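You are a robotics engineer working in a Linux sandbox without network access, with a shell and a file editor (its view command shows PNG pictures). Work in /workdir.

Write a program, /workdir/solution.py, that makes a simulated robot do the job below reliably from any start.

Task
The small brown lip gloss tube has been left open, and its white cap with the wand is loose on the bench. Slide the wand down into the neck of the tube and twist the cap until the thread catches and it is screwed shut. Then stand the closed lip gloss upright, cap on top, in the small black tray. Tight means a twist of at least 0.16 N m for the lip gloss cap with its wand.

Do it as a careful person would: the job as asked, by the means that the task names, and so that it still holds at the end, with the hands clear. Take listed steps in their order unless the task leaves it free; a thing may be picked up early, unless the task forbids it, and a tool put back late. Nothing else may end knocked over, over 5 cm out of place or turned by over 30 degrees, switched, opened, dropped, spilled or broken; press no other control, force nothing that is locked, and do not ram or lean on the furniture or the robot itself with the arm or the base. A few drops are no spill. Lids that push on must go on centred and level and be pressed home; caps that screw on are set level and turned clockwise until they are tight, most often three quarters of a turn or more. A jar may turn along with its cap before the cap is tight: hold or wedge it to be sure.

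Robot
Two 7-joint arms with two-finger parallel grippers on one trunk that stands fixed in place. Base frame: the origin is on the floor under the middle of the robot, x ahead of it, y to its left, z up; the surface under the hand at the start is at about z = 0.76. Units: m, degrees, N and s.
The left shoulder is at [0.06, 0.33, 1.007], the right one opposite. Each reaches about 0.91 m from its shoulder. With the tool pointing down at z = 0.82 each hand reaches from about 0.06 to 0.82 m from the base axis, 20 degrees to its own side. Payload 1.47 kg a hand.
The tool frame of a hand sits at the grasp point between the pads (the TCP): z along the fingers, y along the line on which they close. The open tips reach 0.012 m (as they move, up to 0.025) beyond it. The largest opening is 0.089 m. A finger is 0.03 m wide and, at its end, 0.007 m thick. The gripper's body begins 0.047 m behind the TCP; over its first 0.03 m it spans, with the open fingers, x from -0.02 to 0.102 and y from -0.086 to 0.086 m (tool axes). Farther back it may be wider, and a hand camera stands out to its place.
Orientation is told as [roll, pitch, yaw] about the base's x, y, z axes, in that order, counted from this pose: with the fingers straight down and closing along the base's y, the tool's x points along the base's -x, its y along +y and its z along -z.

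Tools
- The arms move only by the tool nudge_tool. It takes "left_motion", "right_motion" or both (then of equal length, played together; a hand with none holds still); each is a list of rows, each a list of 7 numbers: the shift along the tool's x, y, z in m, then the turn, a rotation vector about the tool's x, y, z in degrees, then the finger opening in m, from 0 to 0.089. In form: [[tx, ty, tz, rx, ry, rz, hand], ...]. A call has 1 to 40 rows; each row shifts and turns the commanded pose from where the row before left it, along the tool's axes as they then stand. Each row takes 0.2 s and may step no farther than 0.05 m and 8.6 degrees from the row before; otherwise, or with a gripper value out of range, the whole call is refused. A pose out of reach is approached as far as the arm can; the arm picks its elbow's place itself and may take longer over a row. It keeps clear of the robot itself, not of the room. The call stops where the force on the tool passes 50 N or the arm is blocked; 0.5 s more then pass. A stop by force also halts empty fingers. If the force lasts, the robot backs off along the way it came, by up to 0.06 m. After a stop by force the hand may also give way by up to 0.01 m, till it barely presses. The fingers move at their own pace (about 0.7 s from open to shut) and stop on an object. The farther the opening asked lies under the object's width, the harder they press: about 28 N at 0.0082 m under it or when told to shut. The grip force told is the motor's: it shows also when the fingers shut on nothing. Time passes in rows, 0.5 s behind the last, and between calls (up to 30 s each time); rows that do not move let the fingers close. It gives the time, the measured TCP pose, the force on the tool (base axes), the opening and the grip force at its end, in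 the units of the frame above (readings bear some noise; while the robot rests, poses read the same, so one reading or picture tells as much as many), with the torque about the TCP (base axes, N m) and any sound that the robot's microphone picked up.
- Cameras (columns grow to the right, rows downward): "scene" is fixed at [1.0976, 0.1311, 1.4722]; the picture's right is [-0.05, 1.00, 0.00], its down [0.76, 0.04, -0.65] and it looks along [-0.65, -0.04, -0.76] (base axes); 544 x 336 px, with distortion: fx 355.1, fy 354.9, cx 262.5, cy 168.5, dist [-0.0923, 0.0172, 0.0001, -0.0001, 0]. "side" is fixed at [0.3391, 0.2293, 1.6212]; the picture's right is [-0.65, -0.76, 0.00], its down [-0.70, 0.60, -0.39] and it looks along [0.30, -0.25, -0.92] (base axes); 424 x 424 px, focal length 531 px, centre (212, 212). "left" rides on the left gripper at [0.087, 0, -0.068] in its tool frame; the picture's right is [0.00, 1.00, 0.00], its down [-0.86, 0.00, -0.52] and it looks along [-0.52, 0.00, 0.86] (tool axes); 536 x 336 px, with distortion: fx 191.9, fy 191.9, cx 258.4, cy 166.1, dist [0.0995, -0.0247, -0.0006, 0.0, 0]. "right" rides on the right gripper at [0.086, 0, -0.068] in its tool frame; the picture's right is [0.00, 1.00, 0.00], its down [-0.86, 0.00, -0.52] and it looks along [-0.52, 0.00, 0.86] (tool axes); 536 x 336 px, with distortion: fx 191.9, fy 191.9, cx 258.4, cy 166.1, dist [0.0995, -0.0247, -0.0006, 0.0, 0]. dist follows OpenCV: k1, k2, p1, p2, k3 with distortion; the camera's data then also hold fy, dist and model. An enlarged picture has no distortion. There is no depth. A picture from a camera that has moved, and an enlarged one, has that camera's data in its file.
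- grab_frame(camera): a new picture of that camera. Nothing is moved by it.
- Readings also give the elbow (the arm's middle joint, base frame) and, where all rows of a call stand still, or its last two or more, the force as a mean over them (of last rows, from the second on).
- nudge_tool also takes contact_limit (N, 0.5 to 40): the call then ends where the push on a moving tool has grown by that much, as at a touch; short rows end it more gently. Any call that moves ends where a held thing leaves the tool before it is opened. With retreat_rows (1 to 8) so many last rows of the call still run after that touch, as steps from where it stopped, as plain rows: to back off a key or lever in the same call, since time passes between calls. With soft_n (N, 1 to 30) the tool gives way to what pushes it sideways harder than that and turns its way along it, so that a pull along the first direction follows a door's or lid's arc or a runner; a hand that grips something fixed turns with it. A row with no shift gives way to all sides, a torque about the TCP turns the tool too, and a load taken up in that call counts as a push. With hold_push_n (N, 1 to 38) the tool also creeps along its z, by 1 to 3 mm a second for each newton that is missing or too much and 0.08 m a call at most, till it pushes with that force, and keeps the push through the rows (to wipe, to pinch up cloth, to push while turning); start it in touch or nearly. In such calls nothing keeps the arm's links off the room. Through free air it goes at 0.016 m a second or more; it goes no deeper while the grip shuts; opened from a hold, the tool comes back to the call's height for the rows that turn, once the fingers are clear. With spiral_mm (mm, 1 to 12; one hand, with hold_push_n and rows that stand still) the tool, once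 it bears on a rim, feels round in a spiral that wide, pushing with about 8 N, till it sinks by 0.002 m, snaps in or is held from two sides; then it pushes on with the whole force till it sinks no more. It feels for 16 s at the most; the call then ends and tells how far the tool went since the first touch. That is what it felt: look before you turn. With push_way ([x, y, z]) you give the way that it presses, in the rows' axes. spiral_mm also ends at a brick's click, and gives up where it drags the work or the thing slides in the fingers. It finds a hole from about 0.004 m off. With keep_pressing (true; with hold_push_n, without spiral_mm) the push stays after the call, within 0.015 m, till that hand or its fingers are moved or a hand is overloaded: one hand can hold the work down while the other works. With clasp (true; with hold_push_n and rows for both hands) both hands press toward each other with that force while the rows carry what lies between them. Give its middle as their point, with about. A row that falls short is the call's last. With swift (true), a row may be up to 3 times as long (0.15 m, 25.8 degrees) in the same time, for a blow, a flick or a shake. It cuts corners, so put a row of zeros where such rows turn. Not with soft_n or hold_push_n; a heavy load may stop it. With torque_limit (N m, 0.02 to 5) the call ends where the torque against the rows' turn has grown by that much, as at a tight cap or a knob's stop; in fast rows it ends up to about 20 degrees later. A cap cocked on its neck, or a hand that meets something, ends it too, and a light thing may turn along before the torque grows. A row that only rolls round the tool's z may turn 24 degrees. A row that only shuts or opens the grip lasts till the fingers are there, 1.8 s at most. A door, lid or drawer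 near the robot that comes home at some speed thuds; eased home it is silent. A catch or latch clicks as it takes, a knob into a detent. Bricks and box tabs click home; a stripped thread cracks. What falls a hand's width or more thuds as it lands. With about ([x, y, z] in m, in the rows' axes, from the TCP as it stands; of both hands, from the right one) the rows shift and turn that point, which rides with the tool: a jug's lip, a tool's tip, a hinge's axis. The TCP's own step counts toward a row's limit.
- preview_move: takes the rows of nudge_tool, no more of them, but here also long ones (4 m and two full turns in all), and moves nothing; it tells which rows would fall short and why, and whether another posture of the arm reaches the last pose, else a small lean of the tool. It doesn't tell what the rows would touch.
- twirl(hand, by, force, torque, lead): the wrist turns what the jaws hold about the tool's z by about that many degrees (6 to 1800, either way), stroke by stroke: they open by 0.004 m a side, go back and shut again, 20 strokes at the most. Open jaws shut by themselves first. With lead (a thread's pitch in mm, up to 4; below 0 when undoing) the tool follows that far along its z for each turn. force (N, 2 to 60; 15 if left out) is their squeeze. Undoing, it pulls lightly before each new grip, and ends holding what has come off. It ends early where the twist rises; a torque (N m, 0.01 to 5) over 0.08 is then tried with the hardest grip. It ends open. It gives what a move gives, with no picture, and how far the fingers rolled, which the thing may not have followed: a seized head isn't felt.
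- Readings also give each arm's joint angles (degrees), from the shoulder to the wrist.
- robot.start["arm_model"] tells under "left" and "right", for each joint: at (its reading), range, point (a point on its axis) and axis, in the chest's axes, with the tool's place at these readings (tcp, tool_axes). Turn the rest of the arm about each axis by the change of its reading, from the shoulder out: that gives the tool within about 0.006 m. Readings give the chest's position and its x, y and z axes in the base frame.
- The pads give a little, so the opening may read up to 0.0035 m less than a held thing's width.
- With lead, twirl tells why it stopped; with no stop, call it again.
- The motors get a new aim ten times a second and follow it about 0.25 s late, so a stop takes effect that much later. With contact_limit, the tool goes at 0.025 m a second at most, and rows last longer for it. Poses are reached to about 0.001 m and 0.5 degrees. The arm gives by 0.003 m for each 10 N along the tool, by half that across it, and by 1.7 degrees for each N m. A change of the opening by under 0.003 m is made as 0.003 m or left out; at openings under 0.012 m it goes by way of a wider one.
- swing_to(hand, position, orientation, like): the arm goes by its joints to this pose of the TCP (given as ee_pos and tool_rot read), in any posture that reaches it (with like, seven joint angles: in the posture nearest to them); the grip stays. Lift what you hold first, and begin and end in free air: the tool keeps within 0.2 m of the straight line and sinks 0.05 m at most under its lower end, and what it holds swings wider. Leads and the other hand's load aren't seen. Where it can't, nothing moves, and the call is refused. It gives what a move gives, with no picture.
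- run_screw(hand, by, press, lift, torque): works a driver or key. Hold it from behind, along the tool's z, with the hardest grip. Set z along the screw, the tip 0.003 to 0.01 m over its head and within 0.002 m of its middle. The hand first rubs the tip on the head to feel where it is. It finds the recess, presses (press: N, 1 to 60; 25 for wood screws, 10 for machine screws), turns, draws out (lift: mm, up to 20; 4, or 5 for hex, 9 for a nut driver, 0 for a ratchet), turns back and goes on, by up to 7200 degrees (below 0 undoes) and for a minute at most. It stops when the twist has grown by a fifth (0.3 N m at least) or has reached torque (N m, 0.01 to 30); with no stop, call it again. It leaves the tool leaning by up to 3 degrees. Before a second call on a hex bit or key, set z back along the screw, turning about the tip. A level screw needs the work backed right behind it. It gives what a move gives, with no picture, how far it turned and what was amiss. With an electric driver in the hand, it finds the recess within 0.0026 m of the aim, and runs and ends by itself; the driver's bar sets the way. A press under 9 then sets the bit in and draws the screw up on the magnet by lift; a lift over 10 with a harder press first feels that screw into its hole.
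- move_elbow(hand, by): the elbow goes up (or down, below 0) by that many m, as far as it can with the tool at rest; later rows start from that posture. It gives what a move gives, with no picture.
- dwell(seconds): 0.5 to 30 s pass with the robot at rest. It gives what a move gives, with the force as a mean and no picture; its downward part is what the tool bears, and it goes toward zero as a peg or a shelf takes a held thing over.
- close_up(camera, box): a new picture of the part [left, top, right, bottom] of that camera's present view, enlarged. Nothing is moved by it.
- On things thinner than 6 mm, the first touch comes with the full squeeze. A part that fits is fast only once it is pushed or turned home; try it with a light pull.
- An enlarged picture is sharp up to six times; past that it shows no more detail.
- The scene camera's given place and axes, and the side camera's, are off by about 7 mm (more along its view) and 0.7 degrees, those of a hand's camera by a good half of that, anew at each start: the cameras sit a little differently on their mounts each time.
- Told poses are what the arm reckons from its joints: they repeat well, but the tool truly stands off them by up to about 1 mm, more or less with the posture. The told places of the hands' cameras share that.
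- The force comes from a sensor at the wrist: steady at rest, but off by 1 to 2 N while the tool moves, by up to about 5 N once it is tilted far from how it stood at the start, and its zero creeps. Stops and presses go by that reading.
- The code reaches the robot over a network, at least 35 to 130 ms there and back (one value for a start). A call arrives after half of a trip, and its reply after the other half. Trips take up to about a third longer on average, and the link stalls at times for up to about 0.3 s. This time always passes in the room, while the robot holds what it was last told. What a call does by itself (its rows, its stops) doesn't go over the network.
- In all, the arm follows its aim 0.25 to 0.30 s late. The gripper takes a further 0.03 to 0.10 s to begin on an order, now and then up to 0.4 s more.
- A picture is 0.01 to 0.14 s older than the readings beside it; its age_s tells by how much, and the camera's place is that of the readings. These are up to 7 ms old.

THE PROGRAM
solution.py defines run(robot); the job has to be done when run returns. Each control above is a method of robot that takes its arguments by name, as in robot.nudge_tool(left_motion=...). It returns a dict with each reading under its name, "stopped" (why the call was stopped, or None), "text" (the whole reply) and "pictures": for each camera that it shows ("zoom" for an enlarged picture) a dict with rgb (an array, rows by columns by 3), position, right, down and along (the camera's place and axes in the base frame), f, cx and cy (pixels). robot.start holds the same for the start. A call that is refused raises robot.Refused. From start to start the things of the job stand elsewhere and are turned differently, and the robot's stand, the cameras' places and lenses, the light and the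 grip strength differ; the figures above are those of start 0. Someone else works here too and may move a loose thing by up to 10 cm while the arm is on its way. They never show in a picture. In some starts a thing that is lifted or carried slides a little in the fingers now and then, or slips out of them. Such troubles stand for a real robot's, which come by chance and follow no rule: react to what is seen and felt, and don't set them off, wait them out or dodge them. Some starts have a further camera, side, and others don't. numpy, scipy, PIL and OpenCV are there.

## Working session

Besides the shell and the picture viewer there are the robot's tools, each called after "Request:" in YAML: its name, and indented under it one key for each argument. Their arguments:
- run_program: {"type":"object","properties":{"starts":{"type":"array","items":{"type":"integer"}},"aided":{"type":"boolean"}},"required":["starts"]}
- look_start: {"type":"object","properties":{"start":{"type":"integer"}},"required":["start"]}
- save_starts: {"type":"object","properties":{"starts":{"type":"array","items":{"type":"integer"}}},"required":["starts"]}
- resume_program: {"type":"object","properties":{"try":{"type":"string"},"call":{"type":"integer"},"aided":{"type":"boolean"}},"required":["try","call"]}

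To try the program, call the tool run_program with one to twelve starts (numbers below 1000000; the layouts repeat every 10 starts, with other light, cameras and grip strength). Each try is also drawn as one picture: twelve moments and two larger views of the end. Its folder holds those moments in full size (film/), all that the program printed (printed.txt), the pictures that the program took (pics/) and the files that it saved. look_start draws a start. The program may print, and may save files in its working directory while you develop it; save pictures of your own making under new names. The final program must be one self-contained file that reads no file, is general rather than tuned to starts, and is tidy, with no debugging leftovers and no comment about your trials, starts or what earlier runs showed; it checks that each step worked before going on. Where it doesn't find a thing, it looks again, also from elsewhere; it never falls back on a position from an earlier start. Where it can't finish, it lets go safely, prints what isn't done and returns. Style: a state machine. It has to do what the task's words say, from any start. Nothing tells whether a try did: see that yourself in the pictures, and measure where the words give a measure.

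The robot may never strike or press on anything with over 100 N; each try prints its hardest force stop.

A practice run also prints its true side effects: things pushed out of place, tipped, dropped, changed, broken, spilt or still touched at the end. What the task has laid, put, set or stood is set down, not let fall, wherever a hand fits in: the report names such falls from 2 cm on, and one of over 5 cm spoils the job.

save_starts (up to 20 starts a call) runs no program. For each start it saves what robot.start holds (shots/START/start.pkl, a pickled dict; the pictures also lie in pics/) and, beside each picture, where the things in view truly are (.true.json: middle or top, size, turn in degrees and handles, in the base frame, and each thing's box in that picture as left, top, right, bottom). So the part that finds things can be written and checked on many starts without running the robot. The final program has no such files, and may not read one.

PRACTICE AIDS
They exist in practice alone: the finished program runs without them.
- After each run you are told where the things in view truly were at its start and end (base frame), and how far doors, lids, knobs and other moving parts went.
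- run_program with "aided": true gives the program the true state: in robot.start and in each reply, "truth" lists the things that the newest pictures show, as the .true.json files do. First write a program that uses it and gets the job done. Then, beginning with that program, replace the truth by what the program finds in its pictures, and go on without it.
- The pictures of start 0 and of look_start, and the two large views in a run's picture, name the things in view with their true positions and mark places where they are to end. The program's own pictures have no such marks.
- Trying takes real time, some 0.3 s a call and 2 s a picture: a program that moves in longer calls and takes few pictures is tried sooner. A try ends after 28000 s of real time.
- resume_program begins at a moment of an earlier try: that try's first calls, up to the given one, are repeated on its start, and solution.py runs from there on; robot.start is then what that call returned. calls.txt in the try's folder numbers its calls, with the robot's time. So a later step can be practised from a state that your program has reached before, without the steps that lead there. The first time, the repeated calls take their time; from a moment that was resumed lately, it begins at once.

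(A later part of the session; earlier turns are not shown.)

```bash
cd /workdir && cat dev/build.sh && cat dev/hook.py && cat dev/src/00_head.py dev/src/10_view.py
```

```text
#!/bin/sh
cd /workdir; cat dev/src/[0-9]*.py "$@" > solution.py; python3 -m py_compile solution.py && wc -l solution.py


# ---- dev hook
import pickle, sys
np.set_printoptions(precision=2, suppress=True, linewidth=200)
LOG=[]; T={}; TAG=['']; NAMES={'lip gloss':'tube','lip gloss cap with its wand':'cap','black make-up tray':'tray'}
_call=Rig.call
def _logged(self,tool,**a):
    r=_call(self,tool,**a)
    for t in r.get('truth') or []:
        if t['name'] in NAMES: T[t['name']]=t
    if tool in('grab_frame','close_up'):
        f=sys._getframe(2); names=[]
        while f and len(names)<6: names.append(f.f_code.co_name); f=f.f_back
        tag=next((n for n in names if n not in('close_up','look','scan','<genexpr>','<listcomp>','confirmed','look_at')),'')
        LOG.append(dict(tag=TAG[0]+':'+tag,tool=tool,cam=a['camera'],pic=list(r['pictures'].values())[0],truth=dict(T),
            shift={k:x.camera_shift for k,x in self.arms.items()},load={k:None if x.load is None else tuple(x.load) for k,x in self.arms.items()},holds={k:x.holds for k,x in self.arms.items()},
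            read={k:v for k,v in self.readings.items() if k not in('pictures','truth','text')}))
    elif 'short' in r.get('text','') or 'heard' in r.get('text',''):
        print('   !',[l[:170] for l in r['text'].split('\n') if 'short' in l or 'heard' in l])
    return r
Rig.call=_logged
def _wrap(name):
    f=getattr(Job,name)
    def g(self):
        TAG[0]=name; print(f"[{self.rig.readings['time_s']:.0f}s pic{len(LOG)}] {name}",*[f"{a.name[0]}{a.read('joint angles').round().astype(int).tolist()}" for a in self.rig.arms.values()])
        return f(self)
    g.__name__=name; setattr(Job,name,g)
for n in 'get_ready take_tube take_wand put_by lift_cap size_up insert_wand screw_shut take_over set_down check_result take_stock give_up'.split(): _wrap(n)
_fit_rod=fit_rod
def fit_rod(view,parts,guess,spans,lowest=0.0,**k):
    k['lowest']=lowest; r,s=_fit_rod(view,parts,guess,spans,**k)
    if sys._getframe(1).f_code.co_name!='find_resting': LOG[-1].setdefault('fits',[]).append((view.origin,[tuple(p) for p in parts],tuple(guess),spans,k,tuple(r),s))
    if sys._getframe(1).f_code.co_name not in('find_resting','<listcomp>','sight_tip_and_mouth'): print('   fit',sys._getframe(1).f_code.co_name,'d',(r.at(0.05)-guess.at(0.05))*1000,'lean',round(angle_between(r.up,UP),1),s)
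    return r,s
_s=Job.sight_tip_and_mouth
def _s2(self):
    t,w=_s(self); print('   tip-mouth',(w.foot-t.at(MOUTH))*1000,'lean %.1f %.1f'%(angle_between(t.up,UP),angle_between(w.up,UP))); return t,w
Job.sight_tip_and_mouth=_s2
def _spy(name,fmt):
    f=getattr(Job,name)
    def g(self,*a,**k):
        r=f(self,*a,**k); print('   ',name,fmt(self,r)); return r
    setattr(Job,name,g)
_spy('rim_by_touch',lambda s,r:round(r*1000,1)); _spy('rim_by_sight',lambda s,r:round(r*1000,1))
_spy('tighten',lambda s,r:(r,LAST.get('twirl'),LAST.get('stroke'),LAST.get('n'),LAST.get('grip')))
_spy('look_closer',lambda s,r:(r.name,r.posture,r.middle*1000))
LAST={}
_c2=Rig.call
def _c3(self,tool,**a):
    r=_c2(self,tool,**a)
    if tool=='twirl': LAST['twirl']=(str(r['stopped'])[-36:],r.get('fingers rolled')); LAST['n']=0
    if 'torque_limit' in a: LAST['stroke']=str(r['stopped'])[28:70]; LAST['n']+=1; LAST['grip']=(r['left_gripper_force'],r['right_gripper_force'])
    return r
Rig.call=_c3
import io,contextlib
def run(robot):
    out=io.StringIO()
    try:
        with contextlib.redirect_stdout(out): Job(robot).run()
    finally:
        pickle.dump(LOG,open('log.pkl','wb')); open('trace.txt','w').write(out.getvalue())
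        print('\n'.join(l[:150] for l in out.getvalue().split('\n') if l[:1] not in '[ ' or 'tighten' in l))
"""Close the lip gloss and stand it upright in the black tray.

One hand (the holder) takes the tube and turns it upright. The other (the
capper) takes the cap, slides the wand into the neck, lets go, comes back from
above and screws the cap tight. It then takes the closed lip gloss over and
sets it down in the tray. Each state checks its result and names the next one.
"""
import itertools
from collections import Counter, namedtuple

import cv2
import numpy as np
from scipy.spatial.transform import Rotation

UP = np.array([0.0, 0.0, 1.0])
TOOL_DOWN = np.diag([-1.0, 1.0, -1.0])
BENCH = 0.76
PICK_OPENING = 0.04


class Trouble(Exception):
    """A step did not work; the message says which and how."""


class Slip(Trouble):
    """A thing has left the hand that held it."""


# ---------------------------------------------------------------- geometry

def unit(v):
    v = np.asarray(v, float)
    return v / np.linalg.norm(v)


def spin(degrees):
    """Rotation matrix of a rotation vector given in degrees."""
    return cv2.Rodrigues(np.radians(np.asarray(degrees, float)))[0]


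def spin_of(matrix):
    """Rotation vector, in degrees, of a rotation matrix."""
    return np.degrees(Rotation.from_matrix(matrix).as_rotvec())


def angle_between(a, b):
    return float(np.degrees(np.arctan2(np.linalg.norm(np.cross(a, b)), np.dot(a, b))))


def level(azimuth):
    return np.array([np.cos(np.radians(azimuth)), np.sin(np.radians(azimuth)), 0.0])


def azimuth_of(v):
    return float(np.degrees(np.arctan2(v[1], v[0])))


def wrap(degrees):
    return (degrees + 180.0) % 360.0 - 180.0


def apart(a, b):
    """Level distance between two points."""
    return float(np.linalg.norm((a - b)[:2]))


def at_height(point, height):
    return np.array([point[0], point[1], height])


def pointing(azimuth, dip):
    """Tool axes: fingers toward azimuth, dip degrees under level, camera on top."""
    z = level(azimuth) * np.cos(np.radians(dip)) - UP * np.sin(np.radians(dip))
    y = level(azimuth - 90.0)
    return np.stack([np.cross(y, z), y, z], axis=1)


def stance_of(rot):
    """The azimuth and dip of these tool axes."""
    azimuth = azimuth_of(rot[:, 1]) + 90.0
    return azimuth, float(np.degrees(np.arctan2(-rot[2, 2], rot[:, 2] @ level(azimuth))))


def box_around(middle, half):
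    return middle + np.array(list(itertools.product((-1, 1), repeat=3))) * half


class Rod(namedtuple("Rod", "foot up")):
    """The place of a long round thing: its lower end and its direction."""

    def at(self, height):
        return self.foot + height * self.up

    def seen_from(self, pose):
        return Rod(pose[1].T @ (self.foot - pose[0]), pose[1].T @ self.up)

    def carried_by(self, pose):
        return Rod(pose[0] + pose[1] @ self.foot, pose[1] @ self.up)


class Sighting(namedtuple("Sighting", "name posture middle rod")):
    """A thing at rest: "lying", "leaning" or "standing", with the point to take it by."""

    def agrees(self, other, tolerance):
        return (self.name == other.name and (self.posture == "standing") == (other.posture == "standing")
                and apart(self.middle, other.middle) < tolerance)


# ------------------------------------------------------------------ shapes

# A round part: its ends and radius, the colour measure that shows it and the least contrast it has.
Part = namedtuple("Part", "low high radius measure contrast")

RADIUS, SHOULDER, MOUTH = 0.0068, 0.0515, 0.0605
WAND_LENGTH, CAP_LENGTH = 0.0725, 0.0275
BODY = Part(0.0, SHOULDER, 0.0067, "warm", 0.06)
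NECK = Part(SHOULDER, MOUTH, 0.0044, "warm", 0.06)
HOLE = Part(MOUTH, MOUTH, 0.0032, "shade", 0.2)
TIP = Part(0.0, 0.011, 0.002, "red", 0.08)
STEM = Part(0.011, 0.04, 0.0013, "either", 0.04)
CAP = Part(WAND_LENGTH - CAP_LENGTH, WAND_LENGTH, RADIUS, "warm", 0.03)
CAP_ON = CAP._replace(low=SHOULDER, high=SHOULDER + CAP_LENGTH)
CAP_IN_HAND = CAP_ON._replace(measure="either", contrast=0.05)
SHAPES = {"tube": (BODY, NECK), "wand": (TIP, CAP), "lip gloss": (BODY, CAP_ON)}
GRIP_HEIGHT = {"tube": 0.02, "wand": 0.062, "lip gloss": 0.02}

TRAY_HALF, TRAY_FLOOR, TRAY_RIM = 0.046, BENCH + 0.003, BENCH + 0.024

# Straight pieces of a finger's outline at the pick opening, in mm: tool x, y from the pad's face, tool z.
FINGER = np.array([[[15, 10.7, -12], [15, 10.7, 3.4]], [[15, 9.9, 4.9], [15, 7.8, 4.9]],
                   [[15, 7.2, 7], [15, 7.2, 20]], [[15, 6.2, 21.9], [15, 3.2, 21.9]],
                   [[13, 0, 22.5], [-12, 0, 22.5]], [[-14.9, 0, 18], [-14.9, 0, -8]]]) / 1000


# ------------------------------------------------------------------ vision

def sample(image, pixels):
    """The image at these (column, row) places; NaN outside it."""
    flat = np.asarray(pixels, np.float32).reshape(-1, pixels.shape[-2], 2)
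    values = [cv2.remap(image, flat[i:i + 30000], None, cv2.INTER_LINEAR, borderValue=np.nan)
              for i in range(0, len(flat), 30000)]
    return np.concatenate(values).reshape(pixels.shape[:-1])


class Camera:
    """Where a camera stands and how it projects."""

    def __init__(self, picture):
        self.size = np.array(np.shape(picture["rgb"])[1::-1], float)
        self.origin = np.array(picture["position"], float)
        self.axes = np.array([picture["right"], picture["down"], picture["along"]], float)
        self.focal = np.array([picture["f"], picture.get("fy", picture["f"])], float)
        self.centre = np.array([picture["cx"], picture["cy"]], float)
        self.dist = np.asarray(picture.get("dist", np.zeros(5)), float)

    def depth(self, points):
        return (np.asarray(points) - self.origin) @ self.axes[2]

    def scale(self, point):
        """Pixels to the metre at this point."""
        return self.focal[0] / max(self.depth(point), 0.01)

    def project(self, points):
        local = (np.asarray(points) - self.origin) @ self.axes.T
        depth = np.maximum(local[..., 2], 1e-3)
        x, y = local[..., 0] / depth, local[..., 1] / depth
        k1, k2, p1, p2, k3 = self.dist
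        r2 = np.minimum(x * x + y * y, 2.5)
        gain = 1 + r2 * (k1 + r2 * (k2 + r2 * k3))
        bent = [x * gain + 2 * p1 * x * y + p2 * (r2 + 2 * x * x), y * gain + 2 * p2 * x * y + p1 * (r2 + 2 * y * y)]
        return np.stack(bent, axis=-1) * self.focal + self.centre

    def frame(self, points):
        """The box of the picture's shape that holds these points, as far as they are in view."""
        pixels = np.clip(self.project(points), 0, self.size)
        low, high = pixels.min(axis=0), pixels.max(axis=0)
        half = self.size / 2 * max(((high - low) / self.size).max(), 1 / 6)
        middle = np.clip((low + high) / 2, half, self.size - half)
        return np.r_[middle - half, middle + half]


class View(Camera):
    """A picture, with measures of its colours that hardly depend on the light's strength."""

    def __init__(self, picture):
        super().__init__(picture)
        rgb = np.asarray(picture["rgb"], np.float32)
        brightness = cv2.GaussianBlur(rgb.mean(axis=2), (0, 0), 0.7)
        usual = max(float(np.percentile(brightness, 75)), 20.0)
        red, green, blue = cv2.split(cv2.GaussianBlur(np.log(rgb + 0.4 * usual), (0, 0), 1.0))
        self.measures = {"red": red - green, "warm": red - blue, "dark": -brightness / usual,
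                         "shade": -np.log(brightness + 0.1 * usual), "either": green}

    def read(self, measure, points):
        return sample(self.measures[measure], self.project(points))


# Points of an outline in a picture, with their outward directions, and how that part is told from its surroundings.
Edge = namedtuple("Edge", "pixels normals seen scale measure contrast")


def normals_of(tangents):
    return tangents[:, ::-1] * [-1, 1] / (np.linalg.norm(tangents, axis=1, keepdims=True) + 1e-12)


def rod_edges(view, parts, rod, lowest=0.0):
    """The outline of each round part above the lowest height, less what meets another part."""
    across = unit(np.cross(rod.up, view.origin - rod.foot))
    frame = np.array([across, np.cross(across, rod.up), rod.up])
    eye = frame @ (view.origin - rod.foot)
    arc = np.radians(np.linspace(20, 160, 8))
    edges = []
    for part in parts:
        heights = np.linspace(max(part.low, lowest), part.high, 12)[1:-1]
        points = [np.c_[np.full(10, side * part.radius), np.zeros(10), heights] for side in (1, -1)]
        tangents = [np.tile(UP, (20, 1))]
        for height, turned_away in ((part.high, eye[2] < part.high), (part.low, eye[2] > part.low)):
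            side = 1 if turned_away else -1
            points.append(np.c_[part.radius * np.cos(arc), side * part.radius * np.sin(arc), np.full(8, height)])
            tangents.append(np.c_[-np.sin(arc), side * np.cos(arc), np.zeros(8)])
        points, tangents = np.vstack(points), np.vstack(tangents)
        pixels = view.project(rod.foot + points @ frame)
        normals = normals_of(view.project(rod.foot + (points + 1e-4 * tangents) @ frame) - pixels)
        normals *= np.sign(((pixels - pixels.mean(axis=0)) * normals).sum(axis=1))[:, None]
        seen, rays = points[:, 2] >= lowest, points - eye
        seen[:20] &= part is not HOLE
        for other in parts:
            if other is not part and HOLE not in (part, other):
                ends = np.sort((np.array([[other.low - 5e-4], [other.high + 5e-4]]) - eye[2]) / (rays[:, 2] + 1e-9), axis=0)
                nearest = np.clip(-(rays[:, :2] @ eye[:2]) / (rays[:, :2] ** 2).sum(axis=1), *ends)
                seen &= np.linalg.norm(eye[:2] + nearest[:, None] * rays[:, :2], axis=1) > other.radius + 5e-4
        edges.append(Edge(pixels, normals, seen, view.scale(rod.at(part.high)), part.measure, part.contrast))
    return edges


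def finger_edges(view, pose, width):
    edges = []
    for side in (1, -1):
        ends = (FINGER + [0, width / 2, 0]) * [1, side, 1]
        pixels = view.project(pose[0] + np.linspace(ends[:, 0], ends[:, 1], 6, axis=1) @ pose[1].T)
        normals = np.repeat(side * normals_of(pixels[:, -1] - pixels[:, 0]), 6, axis=0)
        edges.append(Edge(pixels.reshape(-1, 2), normals, np.ones(len(normals), bool), view.scale(pose[0]), "dark", 0.2))
    return edges


def fall_across(view, edge, pixels, gap):
    """By how much the edge's measure falls from just inside these places to just outside."""
    image, normals = view.measures[edge.measure], gap * edge.normals
    fall = sample(image, pixels - normals) - sample(image, pixels + normals)
    return np.abs(fall) if edge.measure == "either" else fall


def nearest_edge(view, edge, reach):
    """For each outline point: how far outward the picture's edge lies (m), and whether there is one."""
    count = int(max(3, reach * edge.scale))
    places = edge.pixels + np.arange(-count, count + 1)[:, None, None] * edge.normals
    falls = np.nan_to_num(fall_across(view, edge, places, max(1.0, 0.0003 * edge.scale)))
    best, each = np.clip(falls.argmax(axis=0), 1, 2 * count - 1), np.arange(falls.shape[1])
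    before, peak, after = falls[best - 1, each], falls[best, each], falls[best + 1, each]
    offsets = best - count + np.clip((before - after) / np.minimum(2 * (before - 2 * peak + after), -1e-9), -1, 1)
    strength = fall_across(view, edge, edge.pixels + offsets[:, None] * edge.normals, max(2.5, 0.0007 * edge.scale))
    return offsets / edge.scale, edge.seen & (np.nan_to_num(strength) > edge.contrast)


def fit(view, outline, spans, grain=0.001):
    """Find the lengths, each within about its span, that put outline(lengths) on the picture's edges.

    Also returns for each part the share of its outline that then lies on an edge.
    """
    spans = np.asarray(spans, float)

    def traced(lengths):
        moved = [outline(lengths + step) for step in 1e-5 * np.eye(len(spans))]
        for k, edge in enumerate(outline(lengths)):
            yield edge, np.stack([other[k].pixels - edge.pixels for other in moved]) / 1e-5

    trials = np.array(list(itertools.product(*(grain * np.arange(-n, n + 1) for n in (spans / grain).astype(int)))))
    scores = -0.05 * np.abs(trials / spans).sum(axis=1)
    for edge, slopes in traced(np.zeros(len(spans))):
        falls = fall_across(view, edge, edge.pixels + np.tensordot(trials, slopes, 1), max(1.5, 0.8 * grain * edge.scale))
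        scores += np.clip(np.nan_to_num(falls) / (3 * edge.contrast), -1, 1) @ edge.seen / max(edge.seen.sum(), 10)
    lengths = trials[scores.argmax()]
    for reach in (0.0012, 0.001, 0.0007, 0.0007):
        rows, offsets = [np.diag(0.0004 / spans)], [-0.0004 * lengths / spans]
        for edge, slopes in traced(lengths):
            offset, found = nearest_edge(view, edge, reach)
            weight = found / np.sqrt(1 + (offset / max(reach / 2, 1 / edge.scale)) ** 2)
            rows.append(weight[:, None] * (slopes * edge.normals).sum(axis=2).T / edge.scale)
            offsets.append(weight * offset)
        lengths = lengths + np.linalg.lstsq(np.vstack(rows), np.concatenate(offsets), rcond=None)[0]
    shares = []
    for edge in outline(lengths):
        offset, found = nearest_edge(view, edge, 0.001)
        shares.append((found & (np.abs(offset) < max(0.0007, 1.5 / edge.scale))).sum() / max(edge.seen.sum(), 1))
    return lengths, np.array(shares)


def fit_rod(view, parts, guess, spans, lowest=0.0, ahead=None, sideways=None):
    """Refine a rod's place in one picture. The spans: ahead, sideways, and the swing of its ends to the side."""
    middle, half = (lowest + parts[-1].high) / 2, (parts[-1].high - lowest) / 2
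    ahead = guess.up if ahead is None else ahead
    sideways = unit(np.cross(guess.up, view.origin - guess.foot)) if sideways is None else sideways

    def placed(lengths):
        up = unit(half * guess.up + lengths[2] * sideways)
        return Rod(guess.at(middle) + lengths[0] * ahead + lengths[1] * sideways - middle * up, up)

    lengths, shares = fit(view, lambda lengths: rod_edges(view, parts, placed(lengths), lowest), spans)
    return placed(lengths), shares


def cap_rim(view, tube):
    """The height on the tube at which its brown ends, along the side that faces the camera."""
    across = unit(np.cross(tube.up, view.origin - tube.foot))
    heights = np.arange(SHOULDER - 0.012, MOUTH + 0.012, 0.0002)
    front = tube.at(heights[:, None]) + RADIUS * np.cross(across, tube.up)
    red = np.nan_to_num(view.read("red", front + np.linspace(-0.002, 0.002, 9)[:, None, None] * across)).mean(axis=0)
    return heights[14 + np.convolve(red, np.repeat([-1, 1], 15), "valid").argmax()]


def cross_bearings(views, rods, height):
    """The rod that two pictures agree on. The first tells how far along its axis this height lies."""
    planes = [np.cross(rod.up, rod.foot - view.origin) for view, rod in zip(views, rods)]
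    up = unit(np.cross(*planes))
    up *= np.sign(up @ rods[0].up)
    eye = views[0].origin
    sight = rods[0].at(height) - eye
    return Rod(eye + sight * ((rods[1].foot - eye) @ planes[1]) / (sight @ planes[1]) - height * up, up)


def patches(view, measure, height, excess):
    """Patches in which a measure stands out from the bench, laid out at this height: middle, sides and direction."""
    pitch, corner = 0.0015, np.array([0.25, -0.55])
    plane = corner + pitch * np.stack(np.mgrid[:480, :734], axis=-1)
    values = view.read(measure, np.dstack([plane, np.full(plane.shape[:2], height)]))
    if np.isfinite(values).sum() < 100:
        return
    mask = (np.nan_to_num(values - np.nanmedian(values)) > excess).astype(np.uint8)
    if measure == "dark":
        mask = cv2.morphologyEx(mask, cv2.MORPH_CLOSE, np.ones((5, 5), np.uint8))
    for contour in cv2.findContours(mask, cv2.RETR_LIST, cv2.CHAIN_APPROX_SIMPLE)[0]:
        middle, sides, angle = cv2.minAreaRect(np.ascontiguousarray(contour[:, 0, ::-1]))
        yield (at_height(corner + pitch * np.array(middle), height), pitch * (np.sort(sides) + 1),
               level(angle if sides[0] >= sides[1] else angle + 90.0))


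def guess_wand(view, tip):
    """The lying wand that has its red tip here: its cap is where the bench looks warmer than on both sides."""
    ways = np.array([level(azimuth) for azimuth in range(0, 360, 3)])
    caps = tip + ways[:, None] * (np.linspace(CAP.low + 0.003, CAP.high - 0.003, 8)[:, None] - TIP.high / 2)
    warmth = [np.nan_to_num(view.read("warm", caps + offset * np.cross(UP, ways)[:, None]))
              for offset in (-0.011, -0.004, 0.004, 0.011)]
    gain = np.minimum(warmth[1] - warmth[0], warmth[2] - warmth[3])
    up = ways[np.clip(gain, -0.07, 0.07).mean(axis=1).argmax()]
    return Rod(tip - TIP.high / 2 * up, up)


def find_resting(view, name, tray):
    """The best sighting in this picture of a thing that lies or stands on the bench or leans on the tray, or None."""
    parts, brown = SHAPES[name], MOUTH if name == "tube" else SHOULDER
    matches = []
    for middle, (width, length), along in patches(view, "red", BENCH + RADIUS, 0.13 if name == "wand" else 0.07):
        lying = []
        if name == "wand" and 0.004 < length < 0.02 and width < 0.01:
            lying = [guess_wand(view, middle)]
        elif name != "wand" and 0.008 < width < 0.024:
            if 0.04 < length < 0.08:
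                lying = [Rod(middle - brown / 2 * up, up) for up in (along, -along)]
            if 0.028 < length < 0.08 and apart(middle, tray) < 1.6 * TRAY_HALF:
                matches.append((0.6, Sighting(name, "leaning", middle, Rod(middle, along))))
            slope = (view.origin - middle) / (view.origin - middle)[2]
            if 0.6 < length / (brown * np.hypot(*slope[:2]) + 2 * RADIUS) < 1.5:
                guess = Rod(at_height(middle + (brown / 2 - RADIUS) * slope, BENCH), UP)
                rod, shares = fit_rod(view, parts, guess, [0.008, 0.008, 0.00001], ahead=level(0), sideways=level(90))
                matches.append((shares.min() - 0.03, Sighting(name, "standing", rod.at(parts[-1].high - 0.014), rod)))
        for guess in lying:
            rod, shares = fit_rod(view, parts, guess, [0.005] * 3, sideways=np.cross(UP, guess.up))
            matches.append((shares.min(), Sighting(name, "lying", rod.at(GRIP_HEIGHT[name]), rod)))
    share, sighting = max(matches, key=lambda match: match[0], default=(0.0, None))
    return sighting if share >= 0.6 else None


def find_tray(view):
    """A sighting of the black tray, with the middle of its floor, if this picture shows the whole tray."""
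    for middle, (width, length), along in patches(view, "dark", (BENCH + TRAY_RIM) / 2, 0.45):
        walls = (TRAY_RIM - BENCH) * apart(view.origin, middle) / (view.origin - middle)[2]
        if 1.7 * TRAY_HALF < width and length < min(2.3 * TRAY_HALF, 1.15 * width) + walls:
            ways = np.array([level(azimuth_of(along) + azimuth) for azimuth in range(0, 360, 10)])
            inside = view.read("dark", middle + 0.6 * TRAY_HALF * ways)
            around = view.read("dark", middle + (0.6 * length + 0.015) * ways)
            if np.isfinite(around).mean() > 0.8 and np.mean(np.median(inside) - around > 0.35) > 0.7:
                return Sighting("tray", "standing", at_height(middle, TRAY_FLOOR), None)
    return None
```

```bash
cd /workdir && cat dev/src/20_arm.py
```

```text
# -------------------------------------------------------------------- arms

class Arm:
    """One arm: its readings, its commanded pose, its moves and what it holds."""

    def __init__(self, rig, name):
        self.rig, self.name = rig, name
        self.side = 1.0 if name == "right" else -1.0
        start = rig.robot.start
        self.shoulder = start["chest position"] + np.dot(start["arm_model"][name]["point"][0], start["chest axes"])
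        self.aim = self.pose
        self.opening = PICK_OPENING
        self.holds, self.load, self.well_held = None, None, False
        self.camera_shift = np.zeros(3)

    def read(self, key):
        return np.array(self.rig.readings[f"{self.name}_{key}"], float)

    @property
    def pose(self):
        rot = Rotation.from_euler("xyz", self.read("tool_rot"), degrees=True)
        return self.read("ee_pos"), rot.as_matrix() @ TOOL_DOWN

    @property
    def held(self):
        """Where the held thing is in the room."""
        return self.load.carried_by(self.pose)

    @property
    def dip(self):
        return stance_of(self.aim[1])[1]

    @property
    def upright_dip(self):
        """The dip at which the held thing stands upright."""
        return -np.degrees(np.arctan2(self.load.up[2], self.load.up[0]))

    @property
    def covered(self):
        """The height up to which the fingers hide the held tube."""
        return min(0.017 - self.load.foot @ self.load.up, SHOULDER - 0.006)

    def bearing(self, point):
        """The azimuth at which the hand points straight away from its shoulder."""
        return azimuth_of(point - self.shoulder)

    def along(self, seen):
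        """The azimuth that sets the tool's x along a lying thing, as far as the last joint allows."""
        bearing = self.bearing(seen.middle)
        return bearing + np.clip(wrap(azimuth_of(seen.rod.up) - bearing), -170.0, 170.0)

    def spot(self, inward, radius, height):
        """A point by its distance from the shoulder and its angle toward the other arm."""
        return at_height(self.shoulder + radius * level(self.side * inward), height)

    def play(self, rows, **options):
        """Play rows; returns why the robot stopped, or None."""
        for first in range(0, len(rows), 40):
            part = [[*map(float, row), self.opening] for row in rows[first:first + 40]]
            stopped = self.rig.call("nudge_tool", **{self.name + "_motion": part}, **options)["stopped"]
            if stopped:
                return stopped
        return None

    def glide(self, position, azimuth, dip, step, **options):
        """Go straight to a pose, turning the way round that the last joint allows."""
        start, rot = self.aim
        rolled = -self.side * self.read("joint angles")[6] if self.dip > 60 else 0.0
        swung = rolled + wrap(stance_of(rot)[0] - self.bearing(start) - rolled)
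        swing = swung + wrap(azimuth - self.bearing(position) - swung)
        if abs(swing) > 183.0:
            swing = wrap(swing)
        first = np.r_[start, self.bearing(start) + swung, self.dip]
        last = np.r_[position, self.bearing(position) + swing, dip]
        count = 1 + int(max(np.linalg.norm(last[:3] - first[:3]) / step, np.linalg.norm(last[3:] - first[3:]) / 7.0))
        poses = [self.aim] + [(p[:3], pointing(*p[3:])) for p in np.linspace(first, last, count + 1)[1:]]
        self.aim = poses[-1]
        return self.play([np.r_[r.T @ (q - p), spin_of(r.T @ s)] for (p, r), (q, s) in zip(poses, poses[1:])], **options)

    def move(self, position, azimuth=None, dip=None, within=0.002):
        """Move through free air and check that the tool arrived."""
        azimuth = stance_of(self.aim[1])[0] if azimuth is None else azimuth
        dip = self.dip if dip is None else dip
        for _ in range(3):
            stopped = self.glide(position, azimuth, dip, 0.025)
            if stopped:
                raise Trouble(f"the {self.name} hand was {stopped}")
            off = np.linalg.norm(self.pose[0] - position)
            askew = np.linalg.norm(spin_of(self.pose[1].T @ self.aim[1]))
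            if off < within and askew < 1.0:
                return
            self.aim = self.pose
        if off > 0.004 or askew > 2.0:
            raise Trouble(f"the {self.name} hand fell {off * 1000:.0f} mm and {askew:.0f} degrees short")

    def travel(self, position, dip, azimuth=None):
        """A longer move. The hand points away from its shoulder while its dip changes."""
        if abs(dip - self.dip) > 25.0:
            if abs(wrap(stance_of(self.aim[1])[0] - self.bearing(self.aim[0]))) > 3.0:
                self.move(self.aim[0], self.bearing(self.aim[0]), within=0.004)
            self.move(position, self.bearing(position), dip, within=0.004)
        self.move(position, self.bearing(position) if azimuth is None else azimuth, dip)

    def feel(self, position, limit, step):
        """Move gently toward a position; True if something was touched on the way."""
        return self.glide(position, *stance_of(self.aim[1]), step, contact_limit=limit) is not None

    def back_off(self, distance):
        self.move(self.aim[0] - distance * self.aim[1][:, 2])

    def upright_pose(self, height, point, azimuth):
        """Position, azimuth and dip that stand the held thing upright with this height of it at the point."""
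        return point - pointing(azimuth, self.upright_dip) @ self.load.at(height), azimuth, self.upright_dip

    def open(self, opening=PICK_OPENING):
        self.holds, self.opening = None, opening
        self.play([np.zeros(6)])

    def shut(self):
        """Shut the fingers and check that a part of the lip gloss lies between them."""
        self.opening = 0.0
        self.play([np.zeros(6)])
        if not 0.011 < self.read("width") < 0.016:
            raise Trouble(f"the {self.name} hand shut to {self.read('width') * 1000:.1f} mm")

    def grasp(self, name, rod):
        self.shut()
        self.holds, self.load, self.well_held = name, rod.seen_from(self.pose), True

    def calibrate(self):
        """Find how far the hand's camera sits from its told place, from its view of the open fingers."""
        position, rot = self.pose
        view = self.rig.look(self.name, position + box_around([0.005, 0.0, 0.008], [0.02, 0.04, 0.018]) @ rot.T)
        shift, shares = fit(view, lambda shift: finger_edges(view, (position - rot @ shift, rot), self.read("width")),
                            [0.015, 0.006, 0.015], grain=0.0015)
        if shares.min() > 0.6:
            self.camera_shift = self.camera_shift + shift


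class Rig:
    """The robot: its newest readings, its two arms and its cameras."""

    def __init__(self, robot):
        self.robot, self.readings = robot, robot.start
        self.arms = {name: Arm(self, name) for name in ("left", "right")}
        self.first_poses = {name: arm.pose for name, arm in self.arms.items()}
        self.cameras = [*self.arms, *(name for name in robot.start["pictures"] if name not in self.arms)]

    def call(self, tool, **arguments):
        """Use a control, keep its readings, and notice a thing that has left a hand."""
        reply = getattr(self.robot, tool)(**arguments)
        if "left_ee_pos" in reply:
            self.readings = reply
            for arm in self.arms.values():
                if reply["stopped"] or arguments.get("hand") == arm.name:
                    arm.aim = arm.pose
            for arm in self.arms.values():
                if arm.holds and arm.read("width") < 0.009:
                    lost, arm.holds = arm.holds, None
                    raise Slip(f"the {lost} slipped out of the {arm.name} hand")
        return reply

    def camera(self, name):
        """The named camera as it stands now."""
        camera = Camera(self.robot.start["pictures"][name])
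        if name in self.arms:
            (before, was), (position, rot) = self.first_poses[name], self.arms[name].pose
            camera.origin = position + rot @ (was.T @ (camera.origin - before) + self.arms[name].camera_shift)
            camera.axes = camera.axes @ was @ rot.T
        return camera

    def close_up(self, name, box):
        view = View(self.call("close_up", camera=name, box=[int(round(x)) for x in box])["pictures"]["zoom"])
        if name in self.arms:
            view.origin += self.arms[name].pose[1] @ self.arms[name].camera_shift
        return view

    def look(self, name, points):
        """An enlarged picture around these points."""
        return self.close_up(name, self.camera(name).frame(points))

    def scan(self, name):
        """All that a camera sees, as a whole and then in overlapping quarters."""
        size = np.tile(self.camera(name).size, 2)
        yield self.close_up(name, size * [0, 0, 1, 1])
        for top, left in itertools.product((0.25, 0.0, 0.5), repeat=2):
            yield self.close_up(name, size * [left, top, left + 0.5, top + 0.5])
```

```bash
cd /workdir && sed -n 1,300p dev/src/30_job.py
```

```text
# --------------------------------------------------------------------- job

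WORK = np.array([0.57, 0.0, 0.92])   # where the tube's foot is held while it is closed
HOLDER_AZIMUTH, CAPPER_AZIMUTH = 55.0, 50.0   # both turned toward the other arm
PICK_DEPTH, PICK_REACH, STANDING_REACH = 0.019, 0.712, 0.8
LOOKOUT = (0.0, 0.54, 1.05)
FURTHER_LOOKOUTS = ((20.0, 0.62, 1.08), (25.0, 0.45, 1.03), (-15.0, 0.55, 1.05), (5.0, 0.38, 1.0), (10.0, 0.7, 1.05))
SPARE_SPOTS = [np.array([x, y, BENCH]) for x, ys in ((0.53, (0.0, 0.07, -0.07, 0.14, -0.14)), (0.6, (0.05, -0.05))) for y in ys]
CARRY_DIP = 45.0
THREAD_START = SHOULDER + 0.003   # the height of the cap's rim when it sits on the neck, not yet turned
TIGHT = 0.16
MOST_STEPS, MOST_FAILURES = 150, 5


class Job:
    """The state machine: each state is a method that returns the next state, or None at the end."""

    def __init__(self, robot):
        self.rig = Rig(robot)
        self.holder, self.capper = self.rig.arms.values()
        self.tray = None
        self.cap = "off"   # then "on" the neck, perhaps "askew", and at last "tight"
        self.placed = None

    def run(self):
        state, failures = self.get_ready, Counter()
        for _ in range(MOST_STEPS):
            try:
                state = state()
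            except (Trouble, self.rig.robot.Refused) as trouble:
                print(f"{state.__name__}: {trouble}")
                if not isinstance(trouble, Slip):
                    failures[state] += 1
                    if failures[state] > MOST_FAILURES:
                        break
                    if state in (self.size_up, self.insert_wand, self.set_down) and failures[state] % 2 == 0:
                        self.holder.well_held = self.capper.well_held = False
                state = self.take_stock
            if state is None:
                return
        self.give_up()

    def next_state(self):
        """The state that follows from what the hands hold."""
        if any(arm.holds and not arm.well_held for arm in (self.capper, self.holder)):
            return self.put_by
        if self.capper.holds == "lip gloss":
            return self.set_down
        if not self.holder.holds:
            return self.take_tube
        return self.take_wand if self.cap == "off" and not self.capper.holds else self.size_up

    # States

    def get_ready(self):
        """Bring both arms into a plain posture, find the tray, and make the nearer hand the capper."""
        for arm in sorted(self.rig.arms.values(), key=lambda arm: -abs(arm.pose[0][1])):
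            self.straighten(arm)
        self.locate_tray()
        self.capper, self.holder = sorted(self.rig.arms.values(), key=lambda arm: apart(arm.shoulder, self.tray))
        return self.take_tube

    def take_tube(self):
        """The holder takes the tube, with the cap if that sits on it."""
        self.take(self.holder, {"off": ["tube"], "tight": ["lip gloss"]}.get(self.cap, ["lip gloss", "tube"]))
        return self.next_state()

    def take_wand(self):
        """The capper takes the cap with the wand."""
        self.take(self.capper, ["wand"])
        return self.next_state()

    def put_by(self):
        """Lay down a thing that is not held fit for the work, so that it can be taken anew."""
        for arm, other in ((self.capper, self.holder), (self.holder, self.capper)):
            if arm.holds and not arm.well_held:
                self.stand_by(other)
                self.lay_down(arm)
        return self.next_state()

    def size_up(self):
        """Hold the tube out, look at it with both hands' cameras, and make it stand plumb."""
        holder, capper = self.holder, self.capper
        azimuth = capper.side * CAPPER_AZIMUTH
        if holder.dip > 25.0:
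            self.stand_by(holder)
        if capper.dip > 25.0:
            capper.travel(capper.spot(30.0, 0.55, 0.99), 0.0)
        capper.move(WORK + 0.07 * UP - 0.12 * level(azimuth), azimuth, 0.0)
        for _ in range(4):
            holder.move(*holder.upright_pose(0.0, WORK, holder.side * HOLDER_AZIMUTH))
            tube = self.sight_tube()
            if angle_between(tube.up, UP) < 1.5 and np.linalg.norm(tube.foot - WORK) < 0.006:
                following = {"on": self.screw_shut, "askew": self.lift_cap, "tight": self.take_over}
                return following.get(self.cap, self.insert_wand if capper.holds else self.take_wand)
        raise Trouble("the tube does not keep its place in the hand")

    def insert_wand(self):
        """Line the wand up over the mouth, slide it in, and let go of the cap once it is over the neck."""
        holder, capper = self.holder, self.capper
        azimuth = capper.side * CAPPER_AZIMUTH
        over = capper.upright_pose(0.0, holder.held.at(MOUTH + 0.02), azimuth)
        self.cap = "on"
        capper.move(at_height(capper.aim[0], over[0][2]))
        capper.move(*over)
        for gap in (0.012, 0.007, 0.005, 0.006, 0.005, 0.006, 0.005, 0.006):
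            tube, wand = self.sight_tip_and_mouth()
            if gap < 0.007 and apart(wand.foot, tube.at(MOUTH)) < 0.0007 and angle_between(wand.up, UP) < 1.5:
                break
            capper.aim = capper.pose
            capper.move(*capper.upright_pose(0.0, tube.at(MOUTH + gap), azimuth))
        else:
            raise Trouble("the wand does not line up with the mouth")
        capper.aim = capper.pose
        capper.feel(capper.aim[0] + tube.at(THREAD_START - CAP.low - 0.001) - wand.foot, limit=2.5, step=0.002)
        if MOUTH - 0.003 < self.rim_by_touch() < MOUTH + 0.006:
            capper.play([np.zeros(6)] * 3, hold_push_n=4.0, spiral_mm=2.0, push_way=(-capper.load.up).tolist())
        if self.rim_by_touch() > MOUTH + 0.006:
            raise Trouble("the wand did not go all the way down the neck")
        capper.open(0.035)
        capper.back_off(0.05)
        return self.screw_shut

    def screw_shut(self):
        """Take the cap from above and turn it clockwise until it is tight and its gap has closed."""
        holder, capper = self.holder, self.capper
        self.cap = "askew"
        if self.rim_by_sight() > THREAD_START + 0.003:
            raise Trouble("the cap sits on the mouth, not on the thread")
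        capper.open(0.03)
        capper.move(at_height(capper.aim[0], WORK[2] + 0.15))
        capper.travel(capper.spot(28.0, 0.55, WORK[2] + 0.16), 90.0)
        above, around = holder.held.at(CAP_ON.high + 0.05), holder.held.at(CAP_ON.high + 0.013)
        capper.move(above, capper.bearing(WORK))
        capper.move(around, within=0.0008)
        for _ in range(2):
            if self.rig.call("twirl", hand=capper.name, by=450.0, force=15.0, torque=1.25 * TIGHT, lead=2.0)["stopped"]:
                break
        twist = self.tighten()
        capper.move(above, capper.bearing(WORK), 90.0)
        if twist < TIGHT / 2:
            raise Trouble("the thread did not catch")
        if self.rim_by_sight() > THREAD_START - 0.001:
            capper.move(around)
            self.rig.call("twirl", hand=capper.name, by=-400.0, force=30.0)
            raise Trouble("the cap jammed before it was shut")
        if twist < TIGHT:
            print(f"The cap is as tight as the fingers can turn it, but a twist of {TIGHT} N m was not felt.")
        self.cap, holder.holds = "tight", "lip gloss"
        return self.take_over

    def lift_cap(self):
        """Take a cap that sits askew from the side and draw the wand out, to begin anew."""
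        capper, tube = self.capper, self.holder.held
        wand = Rod(tube.at(self.rim_by_sight() - CAP.low), tube.up)
        capper.open(0.035)
        capper.move(wand.at(GRIP_HEIGHT["wand"]) - 0.014 * capper.aim[1][:, 2])
        capper.grasp("wand", wand)
        if capper.feel(capper.aim[0] + 0.012 * tube.up, limit=6.0, step=0.001):
            capper.open(0.035)
            capper.back_off(0.05)
            return self.screw_shut
        return self.insert_wand

    def take_over(self):
        """The capper takes the closed lip gloss by its cap, and the holder lets go."""
        self.take_standing(self.capper, "lip gloss", self.holder.held)
        self.holder.open(0.06)
        self.holder.back_off(0.07)
        return self.set_down

    def set_down(self):
        """Carry the lip gloss to the tray, make it hang plumb, lower it until it touches and let go."""
        capper = self.capper

        def hold_over_tray(height):
            capper.move(*capper.upright_pose(0.0, at_height(self.tray, height), capper.bearing(self.tray)))

        for _ in range(4):
            hold_over_tray(TRAY_RIM + 0.1)
            self.watch(self.tray)
            if self.locate_tray():
                break
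        else:
            raise Trouble("the tray does not keep its place")
        for height in (0.025, 0.012, 0.012, 0.012):
            hold_over_tray(TRAY_RIM + height)
            gloss = self.sight_gloss()
            if height < 0.02 and angle_between(gloss.up, UP) < 2.0:
                break
        nearly = capper.aim[0] - (gloss.foot[2] - TRAY_FLOOR - 0.008) * UP
        touched = capper.feel(nearly, limit=3.0, step=0.004) or capper.feel(nearly - 0.02 * UP, limit=3.0, step=0.001)
        gloss = self.sight_gloss()
        if not touched or abs(gloss.foot[2] - TRAY_FLOOR) > 0.01:
            raise Trouble("the lip gloss did not come to rest on the tray's floor")
        if angle_between(gloss.up, UP) > 4.5:
            raise Trouble("the lip gloss leans too much to be let go")
        self.placed = gloss
        capper.open(0.03)
        capper.back_off(0.15)
        return self.check_result

    def check_result(self):
        """See that the lip gloss stands upright inside the tray."""
        view = self.rig.look(self.holder.name, box_around(self.placed.at(0.04), [0.025, 0.025, 0.05]))
        gloss, shares = fit_rod(view, (BODY, CAP_IN_HAND), self.placed, [0.005, 0.008, 0.003], lowest=0.02)
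        if shares[0] < 0.5 or angle_between(gloss.up, UP) > 5.0:
            raise Trouble("the lip gloss did not stay standing")
        self.locate_tray()
        if apart(gloss.foot, self.tray) > TRAY_HALF - RADIUS:
            raise Trouble("the lip gloss stands outside the tray")
        print("The lip gloss is screwed shut and stands in the tray.")
        return None

    def take_stock(self):
        """After a trouble: get the hands clear of each other and go on from what they hold."""
        holder, capper = self.holder, self.capper
        if self.tray is None:
            return self.get_ready
        carrying = capper.holds == "lip gloss"
        for arm in (capper, holder):
            if not arm.holds or (carrying and arm is holder):
                arm.open()
        if carrying:
            capper.move(at_height(capper.aim[0], max(capper.aim[0][2], 0.93)))
        else:
            self.stand_by(capper)
        for arm in (capper, holder):
            if not arm.holds:
                self.stand_by(arm)
                self.straighten(arm)
        return self.next_state()

    def give_up(self):
        """Draw the hands back, lay down what they hold, and say what is not done."""
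        for step in (self.stand_by, self.lay_down):
            for arm in (self.capper, self.holder):
                try:
                    if arm.holds or step == self.stand_by:
                        step(arm)
                except (Trouble, self.rig.robot.Refused) as trouble:
                    print(f"give_up: {trouble}")
        missing = "is not seen to stand in the tray" if self.cap == "tight" else "is neither screwed shut nor in the tray"
        print(f"Not done: the lip gloss {missing}.")

    # Moving about

    def straighten(self, arm):
        """Bring an empty arm to its lookout, in a plain posture if it can swing there."""
        try:
            self.rig.call("swing_to", hand=arm.name, position=arm.spot(*LOOKOUT).tolist(),
                          orientation=[0.0, 15.0, 180.0], like=[0.0, 0.0, 0.0, 108.0, 0.0, 57.0, 0.0])
        except self.rig.robot.Refused:
            pass
        self.stand_by(arm)

    def stand_by(self, arm):
        """Draw a hand back to its own side: level if it holds something, else looking at the bench."""
        position = arm.aim[0]
        if apart(position, WORK) < 0.04 and position[2] > WORK[2] + 0.04:
            arm.move(at_height(position, max(position[2], WORK[2] + 0.145)))
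        if apart(position, WORK) < 0.04 and arm.dip < 60.0:
            arm.back_off(0.06)
        if arm.aim[0][2] < 0.89:
            arm.move(at_height(arm.aim[0], 0.92))
        if arm.holds:
            arm.travel(arm.spot(0.0, 0.57, 0.97), 0.0)
        else:
            arm.travel(arm.spot(*LOOKOUT), 75.0)

    def watch(self, point):
        """Turn the holder's camera toward a point."""
        holder = self.holder
        position = at_height(WORK - 0.1 * level(holder.side * HOLDER_AZIMUTH), 0.97)
        holder.open(0.085)
        holder.travel(position, 12.0, holder.side * np.clip(holder.side * azimuth_of(point - position), 35.0, 70.0))

    # Finding things

    def search(self, what, finder):
        """Look until two cameras, or one from two places, agree on where a thing is."""
        sightings = []

        def confirmed(camera):
            seen = next(filter(None, map(finder, self.rig.scan(camera))), None)
            if seen:
                sightings.append(seen)
                return next((earlier for earlier in sightings[:-1] if earlier.agrees(seen, 0.03)), None)
            return None

        found = next(filter(None, map(confirmed, self.rig.cameras)), None)
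        for lookout, arm in itertools.product(FURTHER_LOOKOUTS, (self.holder, self.capper)):
            if not found and not arm.holds:
                self.stand_by(arm)
                arm.travel(arm.spot(*lookout), 75.0)
                found = confirmed(arm.name)
                self.stand_by(arm)
        if not found:
            raise Trouble(f"the {what} was not found")
        return found
```

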